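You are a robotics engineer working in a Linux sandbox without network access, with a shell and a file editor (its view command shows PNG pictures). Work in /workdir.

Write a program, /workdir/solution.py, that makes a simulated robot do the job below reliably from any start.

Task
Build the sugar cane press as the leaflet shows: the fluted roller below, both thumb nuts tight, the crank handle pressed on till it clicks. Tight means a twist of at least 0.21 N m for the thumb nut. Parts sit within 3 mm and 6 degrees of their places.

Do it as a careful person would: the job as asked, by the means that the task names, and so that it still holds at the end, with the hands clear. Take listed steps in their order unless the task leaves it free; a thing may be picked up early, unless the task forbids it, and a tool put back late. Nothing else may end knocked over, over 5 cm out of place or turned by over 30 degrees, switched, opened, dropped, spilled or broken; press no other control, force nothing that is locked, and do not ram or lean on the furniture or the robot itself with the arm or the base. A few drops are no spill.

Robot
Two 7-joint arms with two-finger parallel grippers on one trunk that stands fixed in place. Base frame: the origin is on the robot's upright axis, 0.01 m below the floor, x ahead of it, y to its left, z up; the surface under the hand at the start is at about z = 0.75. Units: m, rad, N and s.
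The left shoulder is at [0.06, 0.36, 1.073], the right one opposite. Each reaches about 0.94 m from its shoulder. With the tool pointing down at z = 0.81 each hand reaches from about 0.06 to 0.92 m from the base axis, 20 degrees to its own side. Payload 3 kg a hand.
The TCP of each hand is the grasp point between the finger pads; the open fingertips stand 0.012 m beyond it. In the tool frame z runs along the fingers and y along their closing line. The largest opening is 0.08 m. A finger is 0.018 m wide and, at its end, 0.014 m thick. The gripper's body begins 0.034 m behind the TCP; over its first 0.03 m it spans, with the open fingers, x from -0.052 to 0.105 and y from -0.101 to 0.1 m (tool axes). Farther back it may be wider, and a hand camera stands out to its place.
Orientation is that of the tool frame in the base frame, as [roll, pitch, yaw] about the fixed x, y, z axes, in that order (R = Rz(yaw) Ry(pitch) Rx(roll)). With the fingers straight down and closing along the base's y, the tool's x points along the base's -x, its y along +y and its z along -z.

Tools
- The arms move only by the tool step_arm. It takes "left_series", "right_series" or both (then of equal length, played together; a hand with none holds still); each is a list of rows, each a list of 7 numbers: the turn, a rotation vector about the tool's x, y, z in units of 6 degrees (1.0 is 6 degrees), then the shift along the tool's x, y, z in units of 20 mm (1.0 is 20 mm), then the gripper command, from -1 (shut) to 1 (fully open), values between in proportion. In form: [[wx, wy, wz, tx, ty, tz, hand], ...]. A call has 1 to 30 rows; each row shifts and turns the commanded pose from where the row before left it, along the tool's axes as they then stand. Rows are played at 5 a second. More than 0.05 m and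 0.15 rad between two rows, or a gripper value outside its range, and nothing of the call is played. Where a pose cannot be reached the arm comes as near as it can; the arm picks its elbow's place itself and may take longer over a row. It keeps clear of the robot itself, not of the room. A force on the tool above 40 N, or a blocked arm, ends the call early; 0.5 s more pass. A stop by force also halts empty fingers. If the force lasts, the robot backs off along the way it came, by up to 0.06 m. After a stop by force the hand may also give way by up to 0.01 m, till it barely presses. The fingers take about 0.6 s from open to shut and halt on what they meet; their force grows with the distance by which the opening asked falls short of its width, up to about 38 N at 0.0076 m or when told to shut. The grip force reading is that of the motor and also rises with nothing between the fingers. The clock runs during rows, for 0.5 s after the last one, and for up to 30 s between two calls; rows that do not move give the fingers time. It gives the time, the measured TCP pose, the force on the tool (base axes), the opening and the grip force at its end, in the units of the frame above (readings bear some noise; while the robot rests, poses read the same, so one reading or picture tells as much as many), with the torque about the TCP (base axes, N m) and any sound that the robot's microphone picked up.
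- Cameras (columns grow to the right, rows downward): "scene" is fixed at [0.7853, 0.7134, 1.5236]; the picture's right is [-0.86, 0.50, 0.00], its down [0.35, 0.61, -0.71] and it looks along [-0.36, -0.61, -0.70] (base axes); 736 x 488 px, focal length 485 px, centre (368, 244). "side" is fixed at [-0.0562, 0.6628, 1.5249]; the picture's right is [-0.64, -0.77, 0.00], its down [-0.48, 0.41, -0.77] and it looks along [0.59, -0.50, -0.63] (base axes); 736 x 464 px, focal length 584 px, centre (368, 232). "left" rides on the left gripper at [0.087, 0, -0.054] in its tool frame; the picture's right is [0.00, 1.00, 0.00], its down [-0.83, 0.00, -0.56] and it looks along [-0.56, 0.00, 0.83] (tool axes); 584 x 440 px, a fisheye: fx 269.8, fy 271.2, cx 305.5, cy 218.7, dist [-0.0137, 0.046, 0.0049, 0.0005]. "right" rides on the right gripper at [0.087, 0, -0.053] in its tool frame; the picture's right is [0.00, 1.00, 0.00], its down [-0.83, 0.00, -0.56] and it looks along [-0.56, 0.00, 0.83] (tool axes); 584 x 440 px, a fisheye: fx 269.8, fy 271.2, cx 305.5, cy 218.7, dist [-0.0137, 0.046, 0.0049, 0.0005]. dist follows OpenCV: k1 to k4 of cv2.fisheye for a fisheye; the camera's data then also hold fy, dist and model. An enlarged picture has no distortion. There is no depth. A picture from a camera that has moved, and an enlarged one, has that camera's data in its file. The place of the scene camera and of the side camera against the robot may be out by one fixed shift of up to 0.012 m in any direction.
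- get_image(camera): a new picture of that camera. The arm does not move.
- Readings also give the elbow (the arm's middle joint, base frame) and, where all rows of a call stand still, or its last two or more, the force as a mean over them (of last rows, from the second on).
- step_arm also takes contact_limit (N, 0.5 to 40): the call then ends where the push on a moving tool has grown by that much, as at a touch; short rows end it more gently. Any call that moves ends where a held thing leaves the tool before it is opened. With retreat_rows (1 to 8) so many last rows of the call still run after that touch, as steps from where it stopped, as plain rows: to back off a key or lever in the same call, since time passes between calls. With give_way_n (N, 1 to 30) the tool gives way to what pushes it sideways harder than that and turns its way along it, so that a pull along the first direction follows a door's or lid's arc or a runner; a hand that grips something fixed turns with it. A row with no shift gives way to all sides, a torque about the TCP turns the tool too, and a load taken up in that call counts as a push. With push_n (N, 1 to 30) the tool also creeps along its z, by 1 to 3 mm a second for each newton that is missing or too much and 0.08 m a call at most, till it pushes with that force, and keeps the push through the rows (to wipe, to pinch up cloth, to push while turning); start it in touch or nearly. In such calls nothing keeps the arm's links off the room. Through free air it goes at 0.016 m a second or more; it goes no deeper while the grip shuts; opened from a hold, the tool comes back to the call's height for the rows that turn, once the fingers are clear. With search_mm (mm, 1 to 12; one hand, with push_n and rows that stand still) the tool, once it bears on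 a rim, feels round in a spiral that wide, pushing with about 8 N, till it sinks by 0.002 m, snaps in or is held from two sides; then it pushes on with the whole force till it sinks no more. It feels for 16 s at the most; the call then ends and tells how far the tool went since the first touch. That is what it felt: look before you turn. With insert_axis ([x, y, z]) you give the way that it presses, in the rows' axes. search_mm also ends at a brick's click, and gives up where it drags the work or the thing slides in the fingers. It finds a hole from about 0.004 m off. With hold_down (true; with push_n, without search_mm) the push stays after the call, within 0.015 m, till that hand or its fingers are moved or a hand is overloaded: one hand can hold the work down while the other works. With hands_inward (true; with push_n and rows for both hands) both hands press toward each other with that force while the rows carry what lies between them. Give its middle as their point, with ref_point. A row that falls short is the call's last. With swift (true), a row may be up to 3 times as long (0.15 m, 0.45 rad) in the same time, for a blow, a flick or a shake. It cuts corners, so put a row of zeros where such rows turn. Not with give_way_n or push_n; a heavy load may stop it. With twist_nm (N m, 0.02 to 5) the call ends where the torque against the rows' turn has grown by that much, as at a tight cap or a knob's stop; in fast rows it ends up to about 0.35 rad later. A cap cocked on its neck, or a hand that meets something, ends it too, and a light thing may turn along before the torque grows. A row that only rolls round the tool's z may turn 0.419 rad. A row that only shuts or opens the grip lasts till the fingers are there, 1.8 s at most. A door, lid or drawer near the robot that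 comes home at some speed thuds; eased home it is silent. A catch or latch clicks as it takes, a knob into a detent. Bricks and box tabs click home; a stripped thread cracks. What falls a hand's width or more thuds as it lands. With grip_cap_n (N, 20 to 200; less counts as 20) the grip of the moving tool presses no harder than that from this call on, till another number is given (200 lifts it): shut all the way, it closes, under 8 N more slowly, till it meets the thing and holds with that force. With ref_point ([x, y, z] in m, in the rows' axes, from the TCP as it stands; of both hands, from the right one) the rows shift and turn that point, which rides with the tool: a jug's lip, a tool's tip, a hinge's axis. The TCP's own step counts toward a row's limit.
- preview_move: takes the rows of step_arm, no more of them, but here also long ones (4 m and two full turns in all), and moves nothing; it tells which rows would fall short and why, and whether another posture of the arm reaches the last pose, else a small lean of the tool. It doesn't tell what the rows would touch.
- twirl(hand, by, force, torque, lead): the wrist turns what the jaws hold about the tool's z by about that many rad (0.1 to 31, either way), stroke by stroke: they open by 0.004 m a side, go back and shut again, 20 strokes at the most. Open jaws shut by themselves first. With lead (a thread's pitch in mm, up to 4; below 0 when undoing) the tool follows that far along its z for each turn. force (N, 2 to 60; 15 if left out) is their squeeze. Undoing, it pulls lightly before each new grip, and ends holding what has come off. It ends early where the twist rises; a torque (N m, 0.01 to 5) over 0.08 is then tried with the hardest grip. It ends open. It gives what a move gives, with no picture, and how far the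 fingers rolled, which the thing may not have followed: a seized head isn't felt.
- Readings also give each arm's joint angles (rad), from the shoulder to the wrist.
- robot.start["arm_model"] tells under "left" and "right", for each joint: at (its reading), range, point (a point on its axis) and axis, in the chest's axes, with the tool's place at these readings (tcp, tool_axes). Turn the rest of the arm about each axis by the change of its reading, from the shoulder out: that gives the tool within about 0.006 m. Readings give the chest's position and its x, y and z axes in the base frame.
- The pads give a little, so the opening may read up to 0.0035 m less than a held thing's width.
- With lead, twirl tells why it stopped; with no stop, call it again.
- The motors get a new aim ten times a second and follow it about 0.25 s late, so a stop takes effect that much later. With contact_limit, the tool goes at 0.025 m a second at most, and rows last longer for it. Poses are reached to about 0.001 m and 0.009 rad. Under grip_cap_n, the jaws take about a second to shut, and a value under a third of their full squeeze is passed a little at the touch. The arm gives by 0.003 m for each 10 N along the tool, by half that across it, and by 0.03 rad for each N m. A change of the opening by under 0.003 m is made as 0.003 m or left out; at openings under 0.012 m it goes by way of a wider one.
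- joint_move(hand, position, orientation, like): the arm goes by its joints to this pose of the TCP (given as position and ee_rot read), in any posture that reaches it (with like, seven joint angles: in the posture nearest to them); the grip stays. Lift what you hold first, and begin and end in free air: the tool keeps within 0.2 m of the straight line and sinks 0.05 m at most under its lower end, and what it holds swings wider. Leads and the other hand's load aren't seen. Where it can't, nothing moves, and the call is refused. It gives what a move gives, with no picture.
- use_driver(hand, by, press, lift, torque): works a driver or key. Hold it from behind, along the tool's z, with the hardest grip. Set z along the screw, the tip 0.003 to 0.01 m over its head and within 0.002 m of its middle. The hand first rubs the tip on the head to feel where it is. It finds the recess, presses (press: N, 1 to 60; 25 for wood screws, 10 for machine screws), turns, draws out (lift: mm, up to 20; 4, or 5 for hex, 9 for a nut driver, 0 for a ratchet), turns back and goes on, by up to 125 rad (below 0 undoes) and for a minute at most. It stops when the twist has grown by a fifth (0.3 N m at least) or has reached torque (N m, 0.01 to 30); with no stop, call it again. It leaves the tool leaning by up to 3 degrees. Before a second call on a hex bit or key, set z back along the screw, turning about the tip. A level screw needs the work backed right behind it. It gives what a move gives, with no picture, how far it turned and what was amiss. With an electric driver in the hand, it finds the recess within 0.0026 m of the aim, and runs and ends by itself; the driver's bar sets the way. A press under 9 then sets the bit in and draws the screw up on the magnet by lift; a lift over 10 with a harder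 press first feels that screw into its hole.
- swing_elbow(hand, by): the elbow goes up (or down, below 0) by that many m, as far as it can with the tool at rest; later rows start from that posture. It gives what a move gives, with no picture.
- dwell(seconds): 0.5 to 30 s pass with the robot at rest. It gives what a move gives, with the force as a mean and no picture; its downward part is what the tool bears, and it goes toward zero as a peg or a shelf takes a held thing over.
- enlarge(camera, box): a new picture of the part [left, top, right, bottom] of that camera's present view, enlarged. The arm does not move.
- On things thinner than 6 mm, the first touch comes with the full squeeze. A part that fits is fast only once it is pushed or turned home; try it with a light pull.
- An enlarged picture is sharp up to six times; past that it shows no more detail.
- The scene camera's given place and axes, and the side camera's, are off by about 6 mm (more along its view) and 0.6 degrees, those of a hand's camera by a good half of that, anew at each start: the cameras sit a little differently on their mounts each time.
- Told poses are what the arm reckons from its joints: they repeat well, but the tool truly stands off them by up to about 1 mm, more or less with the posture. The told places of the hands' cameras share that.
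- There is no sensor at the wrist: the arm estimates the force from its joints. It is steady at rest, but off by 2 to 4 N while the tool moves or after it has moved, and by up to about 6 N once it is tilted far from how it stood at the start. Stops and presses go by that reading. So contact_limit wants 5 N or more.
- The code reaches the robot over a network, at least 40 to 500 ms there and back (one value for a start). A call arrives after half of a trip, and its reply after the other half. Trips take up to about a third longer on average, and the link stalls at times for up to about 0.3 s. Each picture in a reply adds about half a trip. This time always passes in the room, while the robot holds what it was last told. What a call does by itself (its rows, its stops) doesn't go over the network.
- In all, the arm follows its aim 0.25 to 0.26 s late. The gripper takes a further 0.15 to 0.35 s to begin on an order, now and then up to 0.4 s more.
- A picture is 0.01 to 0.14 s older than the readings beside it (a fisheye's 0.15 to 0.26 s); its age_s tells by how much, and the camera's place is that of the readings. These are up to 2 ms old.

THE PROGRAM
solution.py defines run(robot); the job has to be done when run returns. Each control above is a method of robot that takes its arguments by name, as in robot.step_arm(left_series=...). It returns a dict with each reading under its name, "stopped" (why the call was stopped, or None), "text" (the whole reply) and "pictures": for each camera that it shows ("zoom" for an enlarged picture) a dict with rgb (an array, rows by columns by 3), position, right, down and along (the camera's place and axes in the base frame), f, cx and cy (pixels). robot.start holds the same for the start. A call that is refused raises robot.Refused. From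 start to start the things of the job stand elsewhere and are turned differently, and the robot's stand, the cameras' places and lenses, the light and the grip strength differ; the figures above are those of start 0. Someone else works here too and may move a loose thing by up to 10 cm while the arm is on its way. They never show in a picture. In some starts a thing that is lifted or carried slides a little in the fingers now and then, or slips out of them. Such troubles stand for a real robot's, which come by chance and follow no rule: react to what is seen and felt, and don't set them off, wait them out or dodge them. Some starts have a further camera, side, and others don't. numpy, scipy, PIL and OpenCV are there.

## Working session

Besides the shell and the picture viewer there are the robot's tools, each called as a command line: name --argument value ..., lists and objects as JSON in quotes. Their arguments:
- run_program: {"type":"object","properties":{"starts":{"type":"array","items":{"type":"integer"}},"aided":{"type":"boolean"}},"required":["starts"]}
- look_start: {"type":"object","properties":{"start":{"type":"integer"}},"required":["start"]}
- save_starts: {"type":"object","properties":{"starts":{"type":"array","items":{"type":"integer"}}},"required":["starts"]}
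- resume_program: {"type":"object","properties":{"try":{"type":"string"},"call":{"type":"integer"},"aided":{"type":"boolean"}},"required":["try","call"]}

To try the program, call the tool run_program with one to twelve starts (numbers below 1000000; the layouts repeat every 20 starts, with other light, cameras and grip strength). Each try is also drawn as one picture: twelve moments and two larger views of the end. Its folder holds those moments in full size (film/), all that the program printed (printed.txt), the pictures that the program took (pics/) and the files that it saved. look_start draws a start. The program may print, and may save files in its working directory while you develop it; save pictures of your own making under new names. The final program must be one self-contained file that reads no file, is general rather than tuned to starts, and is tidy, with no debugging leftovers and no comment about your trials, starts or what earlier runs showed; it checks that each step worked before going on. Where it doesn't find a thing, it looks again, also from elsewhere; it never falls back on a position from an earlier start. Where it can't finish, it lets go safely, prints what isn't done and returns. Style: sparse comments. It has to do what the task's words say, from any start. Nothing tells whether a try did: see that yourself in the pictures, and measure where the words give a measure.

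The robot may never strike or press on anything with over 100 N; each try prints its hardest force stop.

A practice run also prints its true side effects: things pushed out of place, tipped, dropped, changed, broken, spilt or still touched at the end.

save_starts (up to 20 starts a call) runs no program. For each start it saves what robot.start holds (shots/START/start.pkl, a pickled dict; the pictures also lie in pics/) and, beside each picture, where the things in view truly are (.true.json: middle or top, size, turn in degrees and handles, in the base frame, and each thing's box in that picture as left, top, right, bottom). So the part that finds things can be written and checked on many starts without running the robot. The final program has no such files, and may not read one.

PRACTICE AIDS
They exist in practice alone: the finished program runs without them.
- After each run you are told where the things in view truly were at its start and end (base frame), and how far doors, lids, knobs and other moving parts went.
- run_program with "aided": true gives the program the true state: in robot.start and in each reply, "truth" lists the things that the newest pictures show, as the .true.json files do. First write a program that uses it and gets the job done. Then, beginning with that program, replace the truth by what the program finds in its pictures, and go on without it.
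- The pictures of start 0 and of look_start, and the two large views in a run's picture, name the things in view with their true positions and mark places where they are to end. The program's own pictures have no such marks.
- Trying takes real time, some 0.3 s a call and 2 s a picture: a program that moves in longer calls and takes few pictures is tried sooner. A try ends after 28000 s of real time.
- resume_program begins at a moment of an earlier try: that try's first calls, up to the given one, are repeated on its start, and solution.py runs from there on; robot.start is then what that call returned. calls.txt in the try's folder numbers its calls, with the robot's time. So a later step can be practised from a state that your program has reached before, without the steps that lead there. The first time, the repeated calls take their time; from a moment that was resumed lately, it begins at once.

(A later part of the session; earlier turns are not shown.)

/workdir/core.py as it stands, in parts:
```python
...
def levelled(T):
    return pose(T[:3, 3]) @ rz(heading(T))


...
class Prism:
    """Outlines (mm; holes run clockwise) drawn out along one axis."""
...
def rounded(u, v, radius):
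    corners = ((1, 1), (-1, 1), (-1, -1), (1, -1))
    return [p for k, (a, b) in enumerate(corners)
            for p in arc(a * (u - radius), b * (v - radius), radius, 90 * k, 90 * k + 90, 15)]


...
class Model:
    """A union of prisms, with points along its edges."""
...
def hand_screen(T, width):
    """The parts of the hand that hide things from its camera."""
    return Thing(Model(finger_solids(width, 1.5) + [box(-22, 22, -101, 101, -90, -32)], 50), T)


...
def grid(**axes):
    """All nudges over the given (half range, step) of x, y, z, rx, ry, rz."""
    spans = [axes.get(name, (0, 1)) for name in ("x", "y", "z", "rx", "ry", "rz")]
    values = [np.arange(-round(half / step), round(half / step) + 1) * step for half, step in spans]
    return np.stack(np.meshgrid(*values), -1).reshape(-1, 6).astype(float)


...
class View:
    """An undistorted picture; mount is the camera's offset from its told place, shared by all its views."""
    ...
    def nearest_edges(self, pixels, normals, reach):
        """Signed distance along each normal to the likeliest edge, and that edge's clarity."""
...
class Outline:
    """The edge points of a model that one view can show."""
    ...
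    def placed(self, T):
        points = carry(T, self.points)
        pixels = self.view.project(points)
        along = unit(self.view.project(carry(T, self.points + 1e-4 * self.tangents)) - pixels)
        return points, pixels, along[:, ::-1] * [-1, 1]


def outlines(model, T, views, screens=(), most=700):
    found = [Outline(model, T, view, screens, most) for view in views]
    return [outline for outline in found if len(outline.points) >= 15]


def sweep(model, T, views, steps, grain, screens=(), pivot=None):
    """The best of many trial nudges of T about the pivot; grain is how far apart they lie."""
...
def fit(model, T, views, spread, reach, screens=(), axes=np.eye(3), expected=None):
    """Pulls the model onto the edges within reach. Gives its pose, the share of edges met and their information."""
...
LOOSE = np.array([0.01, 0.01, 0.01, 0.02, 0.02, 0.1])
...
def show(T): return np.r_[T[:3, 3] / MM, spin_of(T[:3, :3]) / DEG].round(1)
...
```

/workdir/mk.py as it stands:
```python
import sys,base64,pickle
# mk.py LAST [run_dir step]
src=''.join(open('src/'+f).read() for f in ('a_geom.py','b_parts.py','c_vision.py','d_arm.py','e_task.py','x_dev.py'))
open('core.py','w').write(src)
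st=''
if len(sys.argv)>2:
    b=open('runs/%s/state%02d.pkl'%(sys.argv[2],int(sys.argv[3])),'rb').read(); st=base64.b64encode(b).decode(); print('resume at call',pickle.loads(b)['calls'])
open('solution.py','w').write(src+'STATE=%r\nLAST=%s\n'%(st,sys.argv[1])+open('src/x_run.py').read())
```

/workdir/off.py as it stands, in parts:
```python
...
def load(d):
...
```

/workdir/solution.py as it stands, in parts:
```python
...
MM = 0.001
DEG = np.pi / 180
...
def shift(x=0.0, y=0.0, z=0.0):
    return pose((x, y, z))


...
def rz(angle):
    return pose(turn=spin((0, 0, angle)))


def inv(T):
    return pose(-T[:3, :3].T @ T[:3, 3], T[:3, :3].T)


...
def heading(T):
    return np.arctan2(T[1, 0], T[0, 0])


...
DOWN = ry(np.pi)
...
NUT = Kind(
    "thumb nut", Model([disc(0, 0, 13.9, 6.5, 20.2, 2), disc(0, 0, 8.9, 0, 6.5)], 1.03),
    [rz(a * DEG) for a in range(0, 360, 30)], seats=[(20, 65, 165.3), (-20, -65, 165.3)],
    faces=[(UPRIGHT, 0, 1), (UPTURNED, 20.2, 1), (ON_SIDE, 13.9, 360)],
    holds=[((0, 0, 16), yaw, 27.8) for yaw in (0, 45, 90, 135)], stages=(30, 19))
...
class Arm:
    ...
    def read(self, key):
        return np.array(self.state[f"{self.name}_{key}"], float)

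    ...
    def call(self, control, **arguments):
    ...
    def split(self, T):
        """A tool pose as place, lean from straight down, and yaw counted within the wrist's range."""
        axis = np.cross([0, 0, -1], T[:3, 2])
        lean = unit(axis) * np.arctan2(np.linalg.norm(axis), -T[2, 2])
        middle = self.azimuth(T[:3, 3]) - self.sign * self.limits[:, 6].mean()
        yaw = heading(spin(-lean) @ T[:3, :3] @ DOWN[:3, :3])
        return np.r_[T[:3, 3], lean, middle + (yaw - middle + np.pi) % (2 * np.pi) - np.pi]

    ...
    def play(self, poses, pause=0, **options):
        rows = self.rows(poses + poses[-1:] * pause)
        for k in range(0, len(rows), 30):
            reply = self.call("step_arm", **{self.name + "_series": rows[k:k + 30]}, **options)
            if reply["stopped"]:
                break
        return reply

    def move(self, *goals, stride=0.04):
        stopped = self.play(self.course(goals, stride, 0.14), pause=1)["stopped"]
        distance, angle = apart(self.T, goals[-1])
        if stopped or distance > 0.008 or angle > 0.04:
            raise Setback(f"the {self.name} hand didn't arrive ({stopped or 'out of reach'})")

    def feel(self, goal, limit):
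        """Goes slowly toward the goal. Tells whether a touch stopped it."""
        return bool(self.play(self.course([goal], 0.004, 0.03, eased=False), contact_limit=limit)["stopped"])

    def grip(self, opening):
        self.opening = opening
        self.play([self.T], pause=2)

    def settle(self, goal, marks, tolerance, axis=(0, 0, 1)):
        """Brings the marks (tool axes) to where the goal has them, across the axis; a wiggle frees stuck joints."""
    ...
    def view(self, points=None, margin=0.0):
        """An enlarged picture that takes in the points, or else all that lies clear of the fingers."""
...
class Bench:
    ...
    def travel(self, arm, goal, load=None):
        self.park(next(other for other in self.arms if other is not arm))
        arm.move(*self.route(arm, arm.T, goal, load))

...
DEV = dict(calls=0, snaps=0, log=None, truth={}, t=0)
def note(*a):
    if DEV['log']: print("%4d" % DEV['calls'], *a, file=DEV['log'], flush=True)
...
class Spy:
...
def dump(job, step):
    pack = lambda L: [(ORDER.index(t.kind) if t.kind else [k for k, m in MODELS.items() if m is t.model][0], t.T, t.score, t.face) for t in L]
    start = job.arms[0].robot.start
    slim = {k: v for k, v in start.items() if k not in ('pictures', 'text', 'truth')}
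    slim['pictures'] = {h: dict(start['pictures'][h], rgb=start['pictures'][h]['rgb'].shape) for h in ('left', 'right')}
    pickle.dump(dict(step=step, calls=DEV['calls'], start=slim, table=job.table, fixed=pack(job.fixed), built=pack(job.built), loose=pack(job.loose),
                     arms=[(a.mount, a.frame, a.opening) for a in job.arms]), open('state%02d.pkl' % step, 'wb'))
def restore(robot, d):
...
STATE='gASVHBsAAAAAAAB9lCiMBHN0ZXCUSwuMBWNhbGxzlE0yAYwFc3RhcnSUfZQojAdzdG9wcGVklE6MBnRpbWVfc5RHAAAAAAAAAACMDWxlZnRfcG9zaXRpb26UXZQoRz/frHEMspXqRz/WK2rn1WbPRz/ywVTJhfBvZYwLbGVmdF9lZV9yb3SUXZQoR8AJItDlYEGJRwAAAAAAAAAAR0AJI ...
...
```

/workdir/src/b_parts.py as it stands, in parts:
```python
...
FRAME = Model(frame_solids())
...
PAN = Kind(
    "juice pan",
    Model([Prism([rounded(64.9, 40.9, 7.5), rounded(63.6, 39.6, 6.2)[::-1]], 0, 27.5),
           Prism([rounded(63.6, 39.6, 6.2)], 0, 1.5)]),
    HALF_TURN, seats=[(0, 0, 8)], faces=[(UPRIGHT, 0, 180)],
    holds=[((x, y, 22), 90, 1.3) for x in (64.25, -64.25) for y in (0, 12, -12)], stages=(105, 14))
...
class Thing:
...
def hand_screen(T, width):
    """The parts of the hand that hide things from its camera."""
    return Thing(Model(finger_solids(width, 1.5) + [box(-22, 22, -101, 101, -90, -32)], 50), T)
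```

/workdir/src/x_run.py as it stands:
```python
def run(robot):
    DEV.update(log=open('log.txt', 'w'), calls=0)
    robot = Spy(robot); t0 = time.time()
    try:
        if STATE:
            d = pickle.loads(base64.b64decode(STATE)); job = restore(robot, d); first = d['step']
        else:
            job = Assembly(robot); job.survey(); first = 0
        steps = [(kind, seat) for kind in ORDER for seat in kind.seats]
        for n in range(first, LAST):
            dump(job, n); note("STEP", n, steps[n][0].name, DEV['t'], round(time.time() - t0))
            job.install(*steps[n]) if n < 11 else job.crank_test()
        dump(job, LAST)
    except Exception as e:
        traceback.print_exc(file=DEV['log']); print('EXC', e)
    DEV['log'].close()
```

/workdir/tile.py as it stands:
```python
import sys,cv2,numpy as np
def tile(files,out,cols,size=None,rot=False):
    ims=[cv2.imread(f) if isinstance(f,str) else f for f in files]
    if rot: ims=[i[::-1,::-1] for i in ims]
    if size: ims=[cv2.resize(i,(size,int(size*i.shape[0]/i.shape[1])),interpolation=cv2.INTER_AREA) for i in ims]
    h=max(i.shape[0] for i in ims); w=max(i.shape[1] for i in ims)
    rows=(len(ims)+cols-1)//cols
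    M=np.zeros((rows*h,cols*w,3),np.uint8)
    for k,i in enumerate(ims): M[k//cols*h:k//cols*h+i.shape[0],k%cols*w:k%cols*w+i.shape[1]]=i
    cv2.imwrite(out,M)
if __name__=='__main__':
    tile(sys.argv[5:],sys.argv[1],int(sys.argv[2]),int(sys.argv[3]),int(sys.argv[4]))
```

```bash
cd /workdir && d=$(ls -d runs/* | tail -1); cat $d/log.txt | sed -e "s/'size': [^]]*], //g; s/'box': [^]]*]//g" | cut -c1-330 | head -60; python3 tile.py pics/a.png 4 480 0 $(ls $d/s*.jpg | tail -8)
```

```text
 307 STEP 11 crank handle 822.1 0
 307   plan left 0 0 11 cost 0.29 rooms 5.1 8.0 slide 0 [ -0.    -0.    -0.   -85.49]
 310   sighted 0.78 [-1.23 -0.09 -0.44  0.03  0.08 -0.33]
 312   sighted 0.81 [-0.07  0.07  0.15  0.01  0.03 -0.08]
 312   sighted [ 0.05 -0.07 -0.14  0.    0.    0.03]
 315   gripped False [ 0.1   0.21 -0.37 -0.14 -0.27 -0.08] width 22.5 37.8
 318   in hand 0.77 [ 0.49  0.19 -0.35  0.13  0.58  0.12]
 318      slid 0.77 [ 0.52  0.21 -0.38  0.14  0.6   0.15]
 318   frame 0.95 [-1.13  0.56 -0.67  0.02 -0.    0.01] seat [-1.12  0.53 -0.71]
 321   settle tries 3 0.25
 321   settled [  2.45 -29.35   0.21   0.02   0.04   0.04] [ 1.   0.7 -1.9]
 322   lowered False [ -0.1 -19.1   1.   -0.1   0.1   0.2] [ 0.1 -1.3 -2.9] [ 0.12 -0.39  0.09] 0.0225
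 324   in hand 0.74 [-0.18 -0.53  0.18  0.1  -0.01 -0.05]
 324      slid 0.74 [-0.19 -0.54  0.19  0.12 -0.03 -0.06]
 324   frame 0.96 [-1.17  0.15 -0.95  0.02  0.01 -0.02] seat [-1.19  0.13 -0.98]
 329   settle tries 5 0.23
 329   settled [  1.32 -18.99   0.14  -0.09  -0.06   0.24] [ 0.8  1.3 -0.3]
 330 STOP step_arm stopped in row 6 (left hand): the force on the tool changed by as much as was asked; the commanded pose now lies on the row's line, as far along as the tool got
 330   lowered True [ 0.5  1.1  0.  -0.1 -0.   0.2] [ 1.3 -2.6 -0.7] [ 0.21 -0.29 -0.03] 0.0225
 331   pushed 5 [ 0.   1.2  0.   0.  -0.   0.2] [ 1.85 -4.84 -0.63] [ 0.16 -0.21  0.03] 0.0225 ['time_s: 856.8']
 332 [{'name': 'fluted roller', 'centre': [0.515, -0.01, 0.829], 'yaw': 5.0, 'tilt': 90, 'foot_top_z': [0.801, 0.857]}, {'name': 'crank handle', 'centre': [0.548, -0.121, 0.829], 'yaw': 5.0, 'tilt': 90, 'foot_top_z': [0.817, 0.842]}]
 333   pushed 9 [-0.5  1.2  0.  -0.1 -0.2  0.4] [ 2.83 -8.15 -1.16] [ 0.21 -0.26  0.07] 0.0225 ['time_s: 859.9']
 334 [{'name': 'fluted roller', 'centre': [0.515, -0.01, 0.829], 'yaw': 5.0, 'tilt': 90, 'foot_top_z': [0.801, 0.857]}, {'name': 'crank handle', 'centre': [0.548, -0.121, 0.829], 'yaw': 5.0, 'tilt': 90, 'foot_top_z': [0.817, 0.842]}]
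 335   pushed 13 [-0.8  1.8  0.6 -0.3 -0.2  0.5] [  5.62 -12.4   -2.54] [ 0.19 -0.25  0.18] 0.0225 ['time_s: 863.0']
 336 [{'name': 'fluted roller', 'centre': [0.514, -0.01, 0.829], 'yaw': 4.0, 'tilt': 90, 'foot_top_z': [0.801, 0.857]}, {'name': 'crank handle', 'centre': [0.548, -0.12, 0.83], 'yaw': 5.0, 'tilt': 90, 'foot_top_z': [0.818, 0.842]}]
 337 SOUND heard snap
 337   pushed 18 [-0.2  3.   0.4 -0.5 -0.3  0.4] [  8.42 -16.67  -2.09] [ 0.07 -0.21  0.05] 0.0225 ['time_s: 866.1', 'heard: snap']
 338 [{'name': 'fluted roller', 'centre': [0.514, -0.01, 0.829], 'yaw': 4.0, 'tilt': 90, 'foot_top_z': [0.801, 0.857]}, {'name': 'crank handle', 'centre': [0.548, -0.119, 0.83], 'yaw': 5.0, 'tilt': 89, 'foot_top_z': [0.817, 0.843]}]
 342 [{'name': 'fluted roller', 'centre': [0.514, -0.01, 0.829], 'yaw': -176.0, 'tilt': 90, 'foot_top_z': [0.802, 0.856]}, {'name': 'crank handle', 'centre': [0.515, -0.122, 0.805], 'yaw': -176.0, 'tilt': 90, 'foot_top_z': [0.767, 0.844]}]
```

View /workdir/pics/a.png

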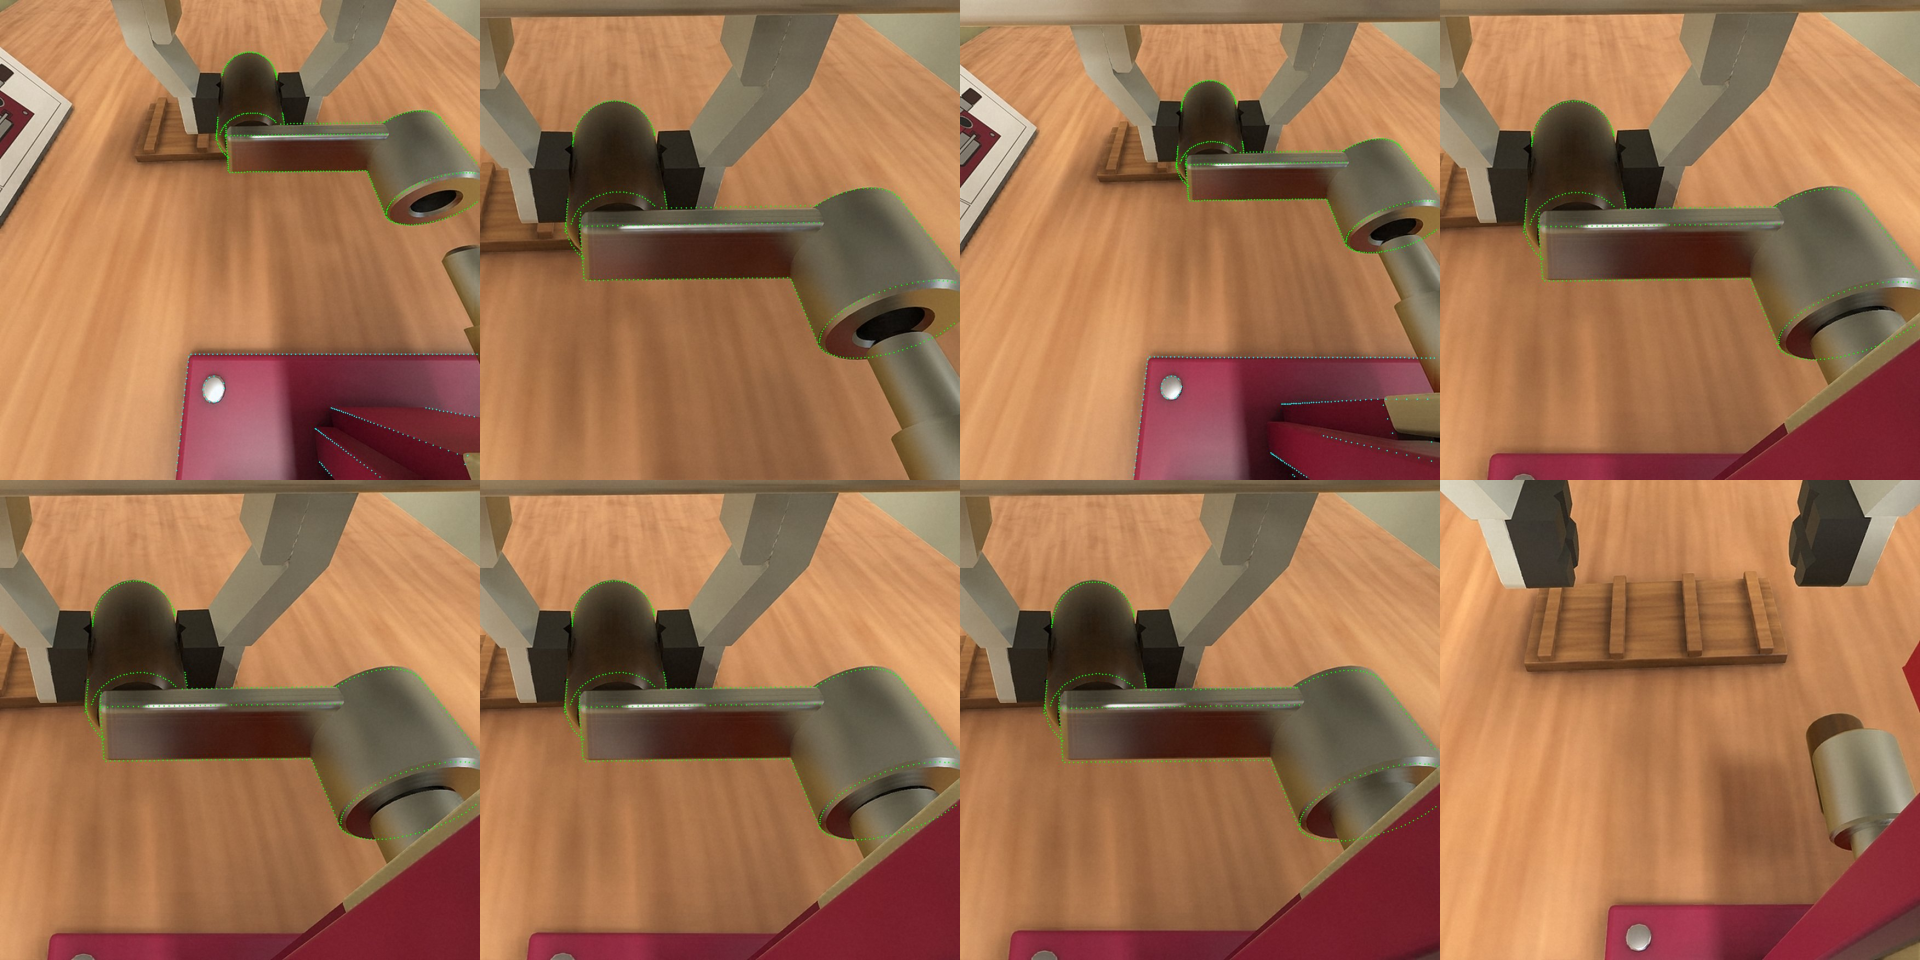

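```bash
cd /workdir && python3 mk.py 12 011_start0 11 && cat >> solution.py <<'E'
def run(robot):
    DEV.update(log=open('log.txt', 'w'), calls=0)
    robot = Spy(robot)
    job = restore(robot, pickle.loads(base64.b64decode(STATE))); arm = job.arms[0]
    def yaw(X):
        arm.view([X], 0.03)
        return [(t['yaw'], t['centre'][2]) for t in DEV['truth'] if t['name'] == 'thumb nut' and np.linalg.norm(X - t['centre']) < 0.03]
    for n, seat in enumerate(NUT.seats):
        T = arm.frame @ seat @ shift(z=0.016) @ rz(1.0) @ DOWN; X = T[:3, 3]
        arm.opening = 0.036
        job.travel(arm, shift(z=0.04) @ T); arm.settle(shift(z=0.04) @ T, [[0, 0, 0]], 0.3 * MM); arm.feel(shift(z=-0.04) @ arm.T, 8)
        note('open', yaw(X), arm.read('moment'))
        arm.grip(0); note('shut', yaw(X), arm.read('moment'), arm.force); T0 = arm.T
        for k in range(12):
            arm.play([arm.T @ rz((1.0 if n == 0 else -1.0) * DEG)], pause=2)
            note(k, round(heading(inv(T0) @ arm.T) / DEG, 1), yaw(X), arm.read('moment'), arm.force)
        if n == 0:
            for k in range(10):
                arm.play([arm.T @ rz(6 * DEG)], pause=2)
                note(k, round(heading(inv(T0) @ arm.T) / DEG, 1), yaw(X), arm.read('moment'), arm.force)
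        arm.grip(0.036); note('open', yaw(X), arm.read('moment')); arm.move(shift(z=0.05) @ arm.T)
E
```

```text
resume at call 306
```

resume_program --try "011_start0" --call 306 --aided true

```text
start 0: the program ran to its end; ended at 902 s after 90 calls; force stops 0; side effects: none; picture: runs/013_start0/film.png
truly, at the start (base frame, m): juice pan middle [0.348, 0.279, 0.764], turned 4.0 degrees; fluted roller middle [0.557, -0.274, 0.781], turned -180.0 degrees; smooth roller middle [0.639, -0.247, 0.781], turned -177.0 degrees; tall block middle [0.331, 0.085, 0.776], turned -156.0 degrees; short block middle [0.356, 0.153, 0.761], turned 25.0 degrees; tall block middle [0.438, 0.405, 0.776], turned 157.0 degrees; short block middle [0.528, 0.49, 0.761], turned 61.0 degrees; top bridge middle [0.559, 0.25, 0.763], turned 171.0 degrees; feed plate middle [0.539, 0.38, 0.806], turned -105.0 degrees; thumb nut middle [0.428, -0.368, 0.76], turned -51.0 degrees; thumb nut middle [0.545, -0.143, 0.76], turned -168.0 degrees; crank handle middle [0.415, -0.225, 0.762], turned 25.0 degrees; cane press leaflet middle [0.826, -0.058, 0.882], turned -84.0 degrees; plate rest middle [0.539, 0.38, 0.762], turned -105.0 degrees; roller rest middle [0.597, -0.252, 0.756], turned -84.0 degrees
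truly, at the end (base frame, m): juice pan middle [0.514, 0.003, 0.772], turned -85.0 degrees; fluted roller middle [0.515, -0.012, 0.829], turned 4.0 degrees; smooth roller middle [0.513, 0.006, 0.882], turned 5.0 degrees; tall block middle [0.508, 0.071, 0.856], turned -86.0 degrees; short block middle [0.508, 0.07, 0.894], turned 94.0 degrees; tall block middle [0.519, -0.059, 0.856], turned -85.0 degrees; short block middle [0.519, -0.059, 0.894], turned -86.0 degrees; top bridge middle [0.514, 0.006, 0.92], turned 94.0 degrees; feed plate middle [0.467, 0.003, 0.856], turned 95.0 degrees; thumb nut middle [0.498, -0.06, 0.925], turned 19.0 degrees; thumb nut middle [0.528, 0.073, 0.925], turned 50.0 degrees; crank handle middle [0.415, -0.225, 0.762], turned 25.0 degrees; roller rest middle [0.597, -0.252, 0.756], turned -84.0 degrees; cane press leaflet middle [0.826, -0.058, 0.882], turned -84.0 degrees
```

```bash
cd /workdir && d=$(ls -d runs/* | tail -1); cat $d/log.txt | cut -c1-130 | head -70
```

```text
 311   settle tries 2 0.11
 313 open [(77.0, 0.925)] [ 0.19 -0.18  0.07]
 315 shut [(77.0, 0.925)] [0.58 0.13 0.08] [-2.68 -3.21  2.31]
 317 0 0.7 [(77.0, 0.925)] [ 0.51 -0.05  0.24] [-2.87 -2.78  2.26]
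 319 1 1.5 [(76.0, 0.925)] [ 0.15 -0.52 -0.13] [-3.23 -2.22  2.14]
 321 2 2.5 [(75.0, 0.925)] [ 0.47 -0.01  0.23] [-3.08 -1.64  2.27]
 323 3 3.6 [(74.0, 0.925)] [ 0.3  -0.01  0.21] [-3.29 -0.99  2.54]
 325 4 4.3 [(73.0, 0.925)] [-0.05 -0.15  0.28] [-3.06 -0.97  3.15]
 327 5 5.6 [(72.0, 0.925)] [-0.16 -0.38 -0.03] [-2.67 -1.86  3.25]
 329 6 6.6 [(71.0, 0.925)] [0.4  0.22 0.4 ] [-2.3  -2.58  3.34]
 331 7 7.4 [(70.0, 0.925)] [0.42 0.3  0.38] [-1.78 -2.93  3.09]
 333 8 8.4 [(70.0, 0.925)] [0.49 0.27 0.33] [-1.8  -2.62  3.3 ]
 335 9 9.5 [(69.0, 0.925)] [ 0.33 -0.05  0.2 ] [-1.8  -2.57  2.59]
 337 10 10.3 [(68.0, 0.925)] [0.52 0.24 0.34] [-1.84 -2.35  2.57]
 339 11 11.5 [(67.0, 0.925)] [0.39 0.2  0.14] [-1.65 -2.34  2.98]
 341 0 17.2 [(61.0, 0.925)] [ 0.05 -0.25  0.45] [-3.79 -2.08  1.76]
 343 1 23.1 [(56.0, 0.925)] [-0.01 -0.29  0.28] [-2.78 -1.58  2.52]
 345 2 28.9 [(51.0, 0.925)] [-0.1  -0.01  0.49] [-2.29 -0.85  2.33]
 347 3 35.4 [(51.0, 0.925)] [0.47 0.36 0.29] [ 1.61 -1.87  1.24]
 349 4 41.5 [(51.0, 0.925)] [0.35 0.21 0.24] [ 1.99 -2.02  1.42]
 351 5 47.6 [(51.0, 0.925)] [ 0.37  0.19 -0.11] [ 1.17 -1.27  1.21]
 353 6 53.7 [(51.0, 0.925)] [0.08 0.19 0.33] [ 1.39 -0.95  1.2 ]
 355 7 59.2 [(50.0, 0.925)] [0.23 0.25 0.51] [ 2.15 -0.24  0.52]
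 357 8 65.2 [(50.0, 0.925)] [0.03 0.22 0.31] [ 1.19 -1.99  0.53]
 359 9 71.7 [(50.0, 0.925)] [-0.22  0.25 -0.01] [ 0.49 -1.82 -0.32]
 361 open [(50.0, 0.925)] [ 0.18  0.17 -0.11]
 365   settle tries 2 0.15
 367 open [(8.0, 0.925)] [-0.13  0.19  0.21]
 369 shut [(8.0, 0.925)] [-0.2   0.07  0.06] [-1.12 -0.03  1.06]
 371 0 -0.7 [(8.0, 0.925)] [-0.3  -0.12 -0.21] [-2.04  0.96  0.72]
 373 1 -1.9 [(9.0, 0.925)] [-0.29  0.2  -0.2 ] [-2.28  1.29  1.27]
 375 2 -3.0 [(10.0, 0.925)] [-0.1   0.13  0.13] [-2.3   1.22  1.35]
 377 3 -3.8 [(11.0, 0.925)] [-0.02  0.38  0.13] [-2.5   1.1   1.21]
 379 4 -5.0 [(12.0, 0.925)] [-0.03 -0.05  0.09] [-3.9   0.96  1.62]
 381 5 -5.9 [(13.0, 0.925)] [-0.12 -0.17 -0.06] [-3.93  0.61  1.3 ]
 383 6 -6.9 [(14.0, 0.925)] [ 0.02 -0.05  0.08] [-3.56  0.37  1.65]
 385 7 -8.1 [(15.0, 0.925)] [0.12 0.47 0.02] [-3.15  0.54  1.74]
 387 8 -9.0 [(16.0, 0.925)] [-0.1  -0.17  0.04] [-3.26  0.72  2.05]
 389 9 -10.0 [(17.0, 0.925)] [-0.28 -0.16 -0.17] [-3.52  1.3   1.75]
 391 10 -11.0 [(18.0, 0.925)] [-0.17 -0.1  -0.1 ] [-3.65  0.76  1.49]
 393 11 -12.1 [(19.0, 0.925)] [ 0.26  0.47 -0.01] [-3.2  -0.06  1.02]
 395 open [(19.0, 0.925)] [0.14 0.2  0.  ]
```

```bash
cd /workdir && python3 mk.py 12 011_start0 11 && cat >> solution.py <<'E'
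def run(robot):
    DEV.update(log=open('log.txt', 'w'), calls=0)
    robot = Spy(robot); D = []
    job = restore(robot, pickle.loads(base64.b64decode(STATE))); arm = job.arms[0]
    def yaw(X):
        arm.view([X], 0.03)
        return [(t['yaw'], t['centre'][2]) for t in DEV['truth'] if t['name'] == 'thumb nut' and np.linalg.norm(X - t['centre']) < 0.03]
    seat = NUT.seats[0]
    T = arm.frame @ seat @ shift(z=0.016) @ rz(1.0) @ DOWN; X = T[:3, 3]
    arm.opening = 0.036
    job.travel(arm, shift(z=0.04) @ T); arm.settle(shift(z=0.04) @ T, [[0, 0, 0]], 0.3 * MM); arm.feel(shift(z=-0.04) @ arm.T, 8)
    def roll(a): arm.play([arm.T @ rz(a * DEG * t) for t in np.linspace(0, 1, int(abs(a) / 8) + 2)[1:]])
    def series(tag, n, step):
        for k in range(n):
            roll(step); D.append((tag, k * step, *arm.read('moment'), *arm.force, arm.width))
            if k % 10 == 9: note(tag, k, yaw(X), np.mean([d[2:] for d in D[-10:]], 0), np.std([d[4] for d in D[-10:]]).round(2))
    arm.grip(0); roll(-90); note(yaw(X))
    series('tight', 80, 2.5)
    arm.grip(0.036); roll(-200)
    series('free', 40, 5); roll(-100)
    for tq in (0.3, 0.5, 1.0):
        r = arm.call('twirl', hand='right', by=5, force=60, torque=tq, lead=0.1)
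        note(tq, [l for l in r['text'].split('\n') if not l.startswith(('left', 'right', 'chest'))], yaw(X))
    arm.move(shift(z=0.05) @ arm.T)
    pickle.dump(D, open('D.pkl', 'wb'))
E
```

```text
resume at call 306
```

resume_program --try "011_start0" --call 306 --aided true

```text
start 0: the program ran to its end; ended at 1012 s after 152 calls; force stops 0; side effects: none; picture: runs/014_start0/film.png
truly, at the start (base frame, m): juice pan middle [0.348, 0.279, 0.764], turned 4.0 degrees; fluted roller middle [0.557, -0.274, 0.781], turned -180.0 degrees; smooth roller middle [0.639, -0.247, 0.781], turned -177.0 degrees; tall block middle [0.331, 0.085, 0.776], turned -156.0 degrees; short block middle [0.356, 0.153, 0.761], turned 25.0 degrees; tall block middle [0.438, 0.405, 0.776], turned 157.0 degrees; short block middle [0.528, 0.49, 0.761], turned 61.0 degrees; top bridge middle [0.559, 0.25, 0.763], turned 171.0 degrees; feed plate middle [0.539, 0.38, 0.806], turned -105.0 degrees; thumb nut middle [0.428, -0.368, 0.76], turned -51.0 degrees; thumb nut middle [0.545, -0.143, 0.76], turned -168.0 degrees; crank handle middle [0.415, -0.225, 0.762], turned 25.0 degrees; cane press leaflet middle [0.826, -0.058, 0.882], turned -84.0 degrees; plate rest middle [0.539, 0.38, 0.762], turned -105.0 degrees; roller rest middle [0.597, -0.252, 0.756], turned -84.0 degrees
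truly, at the end (base frame, m): juice pan middle [0.514, 0.003, 0.772], turned -85.0 degrees; fluted roller middle [0.515, -0.012, 0.829], turned 4.0 degrees; smooth roller middle [0.513, 0.006, 0.882], turned 5.0 degrees; tall block middle [0.508, 0.071, 0.856], turned -86.0 degrees; short block middle [0.508, 0.07, 0.894], turned 94.0 degrees; tall block middle [0.519, -0.059, 0.856], turned -85.0 degrees; top bridge middle [0.514, 0.006, 0.92], turned 94.0 degrees; feed plate middle [0.467, 0.003, 0.856], turned 95.0 degrees; thumb nut middle [0.498, -0.06, 0.925], turned 8.0 degrees; thumb nut middle [0.528, 0.073, 0.925], turned 39.0 degrees; crank handle middle [0.415, -0.225, 0.762], turned 25.0 degrees; cane press leaflet middle [0.826, -0.058, 0.882], turned -84.0 degrees; plate rest middle [0.539, 0.38, 0.762], turned -105.0 degrees; roller rest middle [0.597, -0.252, 0.756], turned -84.0 degrees
```

```bash
cd /workdir && d=$(ls -d runs/* | tail -1); cat $d/log.txt | cut -c1-230 | head -70
```

```text
 312   settle tries 3 0.22
 316 [(168.0, 0.925)]
 327 tight 9 [(143.0, 0.925)] [ 0.17  0.11 -0.09 -1.27 -1.6   0.87  0.03] 0.05
 338 tight 19 [(118.0, 0.925)] [ 0.2   0.14 -0.02 -1.9  -1.02  1.02  0.03] 0.02
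 349 tight 29 [(93.0, 0.925)] [ 0.11  0.05  0.06 -2.99 -0.85  1.5   0.03] 0.05
 360 tight 39 [(68.0, 0.925)] [ 0.06 -0.1   0.05 -2.05 -0.4   0.7   0.03] 0.07
 371 tight 49 [(49.0, 0.925)] [-0.11 -0.07  0.48 -0.97 -1.64 -0.61  0.03] 0.22
 382 tight 59 [(48.0, 0.925)] [ 0.06  0.18  0.36  0.55 -2.31 -0.16  0.03] 0.14
 393 tight 69 [(45.0, 0.925)] [ 0.    0.22  0.43  1.07 -2.83 -0.62  0.03] 0.16
 404 tight 79 [(43.0, 0.925)] [ 0.11  0.11  0.39  0.34 -2.81 -0.34  0.03] 0.17
 417 free 9 [(43.0, 0.925)] [ 0.14  0.06 -0.12  0.04 -3.13 -0.57  0.04] 0.06
 428 free 19 [(43.0, 0.925)] [ 0.11  0.09 -0.15  0.37 -2.27 -0.66  0.04] 0.07
 439 free 29 [(43.0, 0.925)] [ 0.12  0.07 -0.04  0.15 -2.67 -0.2   0.04] 0.09
 450 free 39 [(43.0, 0.925)] [ 0.07  0.19 -0.1   1.3  -2.56 -1.09  0.04] 0.11
 452 STOP twirl the twist at the wrist rose to the torque asked for
 453 0.3 ['time_s: 964.1', 'fingers rolled: 0.489', 'strokes: 2', 'stopped: the twist at the wrist rose to the torque asked for'] [(42.0, 0.925)]
 454 STOP twirl the twist at the wrist rose to the torque asked for
 455 0.5 ['time_s: 977.1', 'fingers rolled: 0.017', 'strokes: 2', 'stopped: the twist at the wrist rose to the torque asked for'] [(42.0, 0.925)]
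 457 1.0 ['time_s: 1010.5', 'fingers rolled: 4.992', 'strokes: 4'] [(39.0, 0.925)]
```

```bash
cd /workdir && df -h . | tail -1; ls runs/010_start0/pics | sed -n '9,12p;$p'; cat > offv.py <<'E'
import pickle,sys,time,glob,os,re,json,types
from core import *
import core
from tile import tile
class Run:
    def __init__(s,name,step=0):
        s.d='runs/'+name
        s.job=restore(types.SimpleNamespace(start={}),pickle.load(open(s.d+'/state%02d.pkl'%step,'rb')))
        calls=[int(l.split()[0]) for l in open(s.d+'/calls.txt') if 'enlarge' in l]
        files=sorted(glob.glob(s.d+'/pics/*_zoom.png'),key=lambda f:int(os.path.basename(f).split('_')[0]))
        s.files=dict(zip(calls[::-1],files[::-1]))
    def view(s,call,hand,width):
        f=s.files[call]; p=json.load(open(f[:-3]+'json')); p['rgb']=cv2.imread(f)[...,::-1]
        arm=s.job.arms[hand=='left']
        v=View(p,arm.mount); v.tool=v.told@inv(arm.camera); v.screen=hand_screen(v.tool,width); v.rgb=p['rgb']; v.arm=arm
        return v
def overlay(view,things,scale=1.5,screens=()):
    im=cv2.resize(np.ascontiguousarray(view.rgb[...,::-1]),None,fx=scale,fy=scale,interpolation=cv2.INTER_CUBIC)
    for t in things:
        o=Outline(t.model,t.T,view,screens,5000)
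        if len(o.points):
            for u,v in o.placed(t.T)[1]: cv2.circle(im,(int(round((u+.5)*scale-.5)),int(round((v+.5)*scale-.5))),1,(0,255,0),-1)
    return im[::-1,::-1]
E
cat runs/010_start0/pics/020_zoom.json | tr -d ' \n'; echo; python3 - <<'E'
from offv import *
R=Run('010_start0')
for c,h in ((64,'right'),(65,'right'),(68,'right'),(86,'left'),(87,'left'),(130,'left')):
    v=R.view(c,h,0.003)
    col=v.lab[:,20:120].mean(1); g=np.linalg.norm(np.diff(col,axis=0),axis=1)
    out=[]
    for r in np.argsort(-g)[:40]:
        d=(inv(v.tool)@v.T)[:3,:3]@np.r_[(np.array([70,r+.5])-v.centre)/v.f,1]; e=(inv(v.tool)@v.T)[:3,3]
        z=(e[2]+(0.02-e[0])*d[2]/d[0])*1000
        if -45<z<-25: out.append(round(z,1))
    print(c,e*1000,out[:5])
E
```

```text
/dev/vda        252G  2.2G   79G   3% /
005_zoom.json
005_zoom.png
008_zoom.json
008_zoom.png
268_zoom.png

64 [ 90.68  -1.23 -57.22] [np.float64(-36.3), np.float64(-36.4), np.float64(-36.2), np.float64(-32.3), np.float64(-32.4)]
65 [ 90.68  -1.23 -57.22] [np.float64(-36.4), np.float64(-36.2), np.float64(-36.5), np.float64(-32.2), np.float64(-32.0)]
68 [ 90.68  -1.23 -57.22] [np.float64(-36.4), np.float64(-36.3), np.float64(-36.5), np.float64(-32.1), np.float64(-32.2)]
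86 [ 89.43   3.02 -52.8 ] [np.float64(-35.7), np.float64(-26.5), np.float64(-35.6), np.float64(-35.0), np.float64(-36.2)]
87 [ 89.43   3.02 -52.8 ] [np.float64(-35.7), np.float64(-35.6), np.float64(-26.4), np.float64(-35.8), np.float64(-37.7)]
130 [ 89.43   3.02 -52.8 ] [np.float64(-34.7), np.float64(-26.4), np.float64(-26.5), np.float64(-34.8), np.float64(-35.7)]cat: runs/010_start0/pics/020_zoom.json: No such file or directory
```

```bash
cd /workdir && sed -i 's/box(-22, 22, -101, 101, -90, -32)/box(-20, 20, -101, 101, -90, -34.5)/' src/b_parts.py && python3 mk.py 12 && cat > t5.py <<'E'
from offv import *
from scipy.optimize import minimize
R=Run('010_start0'); job=R.job
part=[p for p in job.loose if p.kind is PAN][0]
def mk(x,y,r,t,h,b):
    return Model([Prism([rounded(x,y,r),rounded(x-t,y-t,r-t)[::-1]],b,h,bevel=0.0),Prism([rounded(x,y,r)],0,b,bevel=b)])
A=[R.view(c,'right',0.08) for c in (57,59)]; B=[R.view(c,'right',0.003) for c in (64,65)]; C=[R.view(75,'right',0.08)]
F=job.arms[0].frame; fr=Thing(FRAME,F)
def ev(p,pr=False):
    M=mk(*p); out=[]
    for V,T in ((A,shift(-.0013)@part.T),(B,F@shift(0,-.0032,.008+.1046)),(C,F@shift(0,-.0025,.008))):
        for k in range(2): T,s,_=fit(M,T,V,LOOSE*[1,1,1,.1,.1,1],0.002,[fr])
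        m=[]
        for o in outlines(M,T,V,[fr]):
            _,px,n=o.placed(T); d,c=o.view.nearest_edges(px,n,0.7*MM/o.pixel); m+=list(np.where(c>0.3,np.minimum(abs(d)*o.pixel/MM,0.4),0.4))
        out.append((T,s,np.mean(m)))
    if pr:
        for T,s,m in out: print(show(inv(F)@T),round(s,2),round(m,3))
        tile([overlay(v,[Thing(M,o[0])],1.5,[fr]) for v,o in ((A[1],out[0]),(B[1],out[1]),(C[0],out[2]))],'pics/a.png',3,660)
    return sum(o[2] for o in out)
p=np.array([65,41,7.5,1.2,28,3.]); best=ev(p,1)
for sc in (1,.5,.25):
    for i,st in enumerate((.4,.4,1,.4,.5,1)):
        for sg in (1,-1):
            while True:
                q=p.copy(); q[i]+=sg*st*sc
                if q[i]<0.2: break
                e=ev(q)
                if e<best-1e-3: p,best=q,e
                else: break
print(p); ev(p,1)
E
python3 t5.py
```

```text
[-145.2  286.1   -1.7    0.1    0.2   89.8] 0.83 0.15
[  0.1  -3.1 112.2  -0.    0.    0.6] 0.17 0.332
[ 0.7 -2.7  6.8 -0.1 -0.1  0.2] 0.98 0.113
[65.5 41.   7.5  1.  28.   3.5]
[-144.9  286.5   -1.4   -0.     0.2   89.8] 0.96 0.132
[  0.6  -3.  112.1   0.    0.    0.6] 0.16 0.333
[ 1.1 -1.8  5.2  0.1  0.1  0.3] 0.97 0.08
```

View /workdir/pics/a.png

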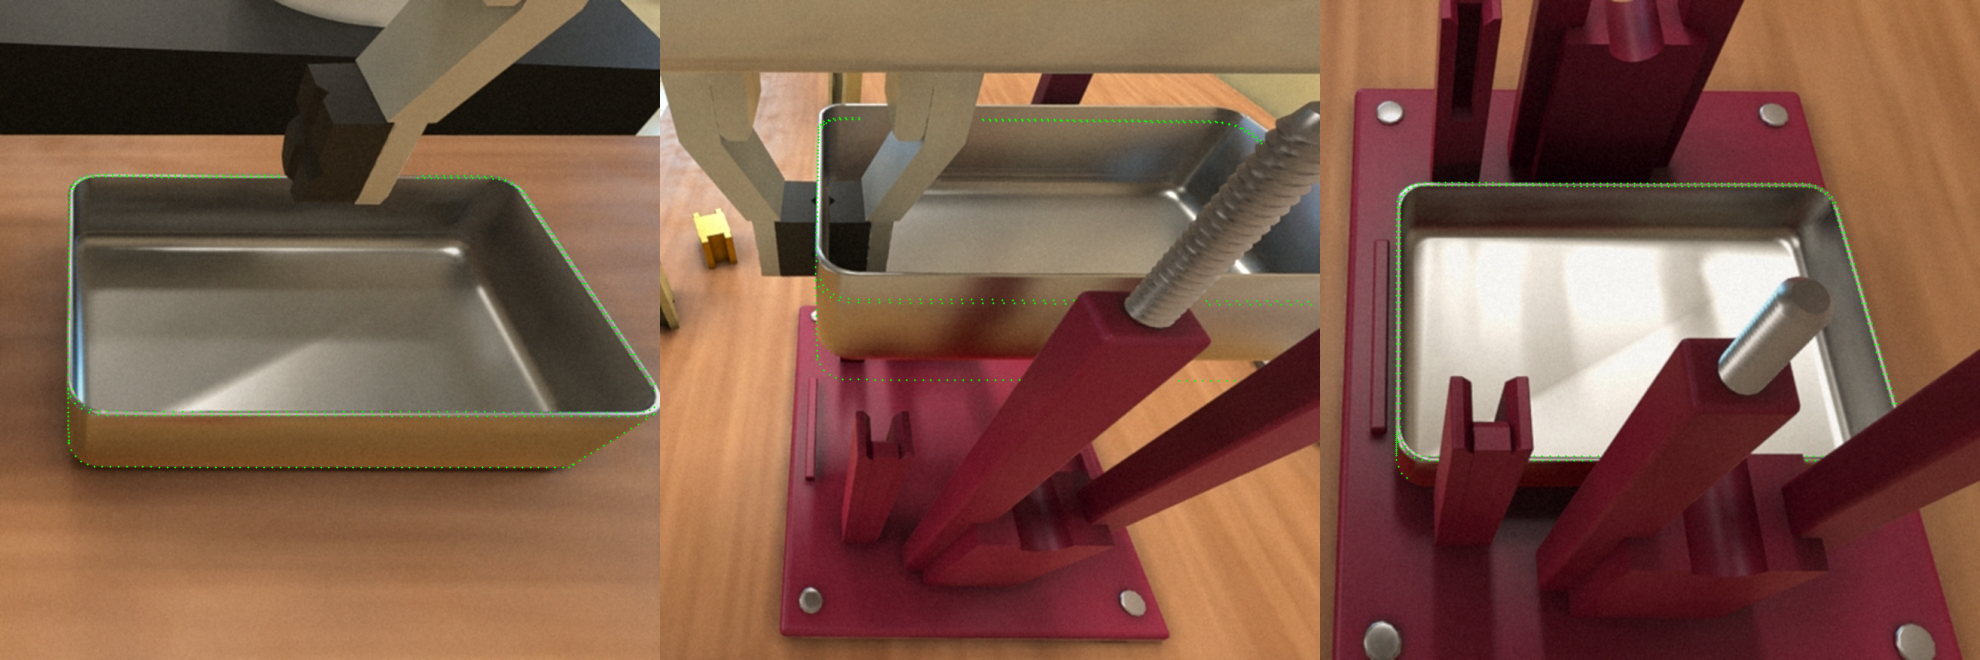

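```bash
cd /workdir && python3 - <<'E'
s=open('t5.py').read()
s=s.replace("def ev(","TB=sweep(mk(65,41,7.5,1.2,28,3),F@shift(0,0,.113),B,grid(y=(.008,.0005),z=(.008,.0005),rx=(.06,.01)),0.001,[fr]); print(show(inv(F)@TB), show(inv(F)@B[0].tool))\ndef ev(")
s=s.replace("F@shift(0,-.0032,.008+.1046)","TB").replace("LOOSE*[1,1,1,.1,.1,1]","LOOSE*([1,1,1,1,1,1] if V is B else [1,1,.0005,.01,.01,1])").replace("shift(-.0013)@part.T","shift(-.0013,0,.7497-part.T[2,3])@levelled(part.T)")
open('t5.py','w').write(s)
E
python3 t5.py
```

```text
[  0.2   2.5 114.    0.    0.    0. ] [ -63.5  -12.6  136.4  127.5 -126.9    1.1]
[-144.1  285.7   -0.2    0.1    0.1   89.9] 0.79 0.229
[  0.4   1.6 114.5  -0.3  -0.4   0.3] 0.9 0.125
[ 0.5 -3.5  8.  -0.   0.   0.3] 0.87 0.17
[64.8  40.6   8.    1.   27.75  3.  ]
[-144.1  285.7   -0.2    0.1    0.1   89.7] 0.93 0.143
[  0.1   0.6 115.3  -0.5  -0.4   0.3] 0.93 0.13
[ 0.5 -3.   8.   0.   0.   0.3] 0.99 0.091
```

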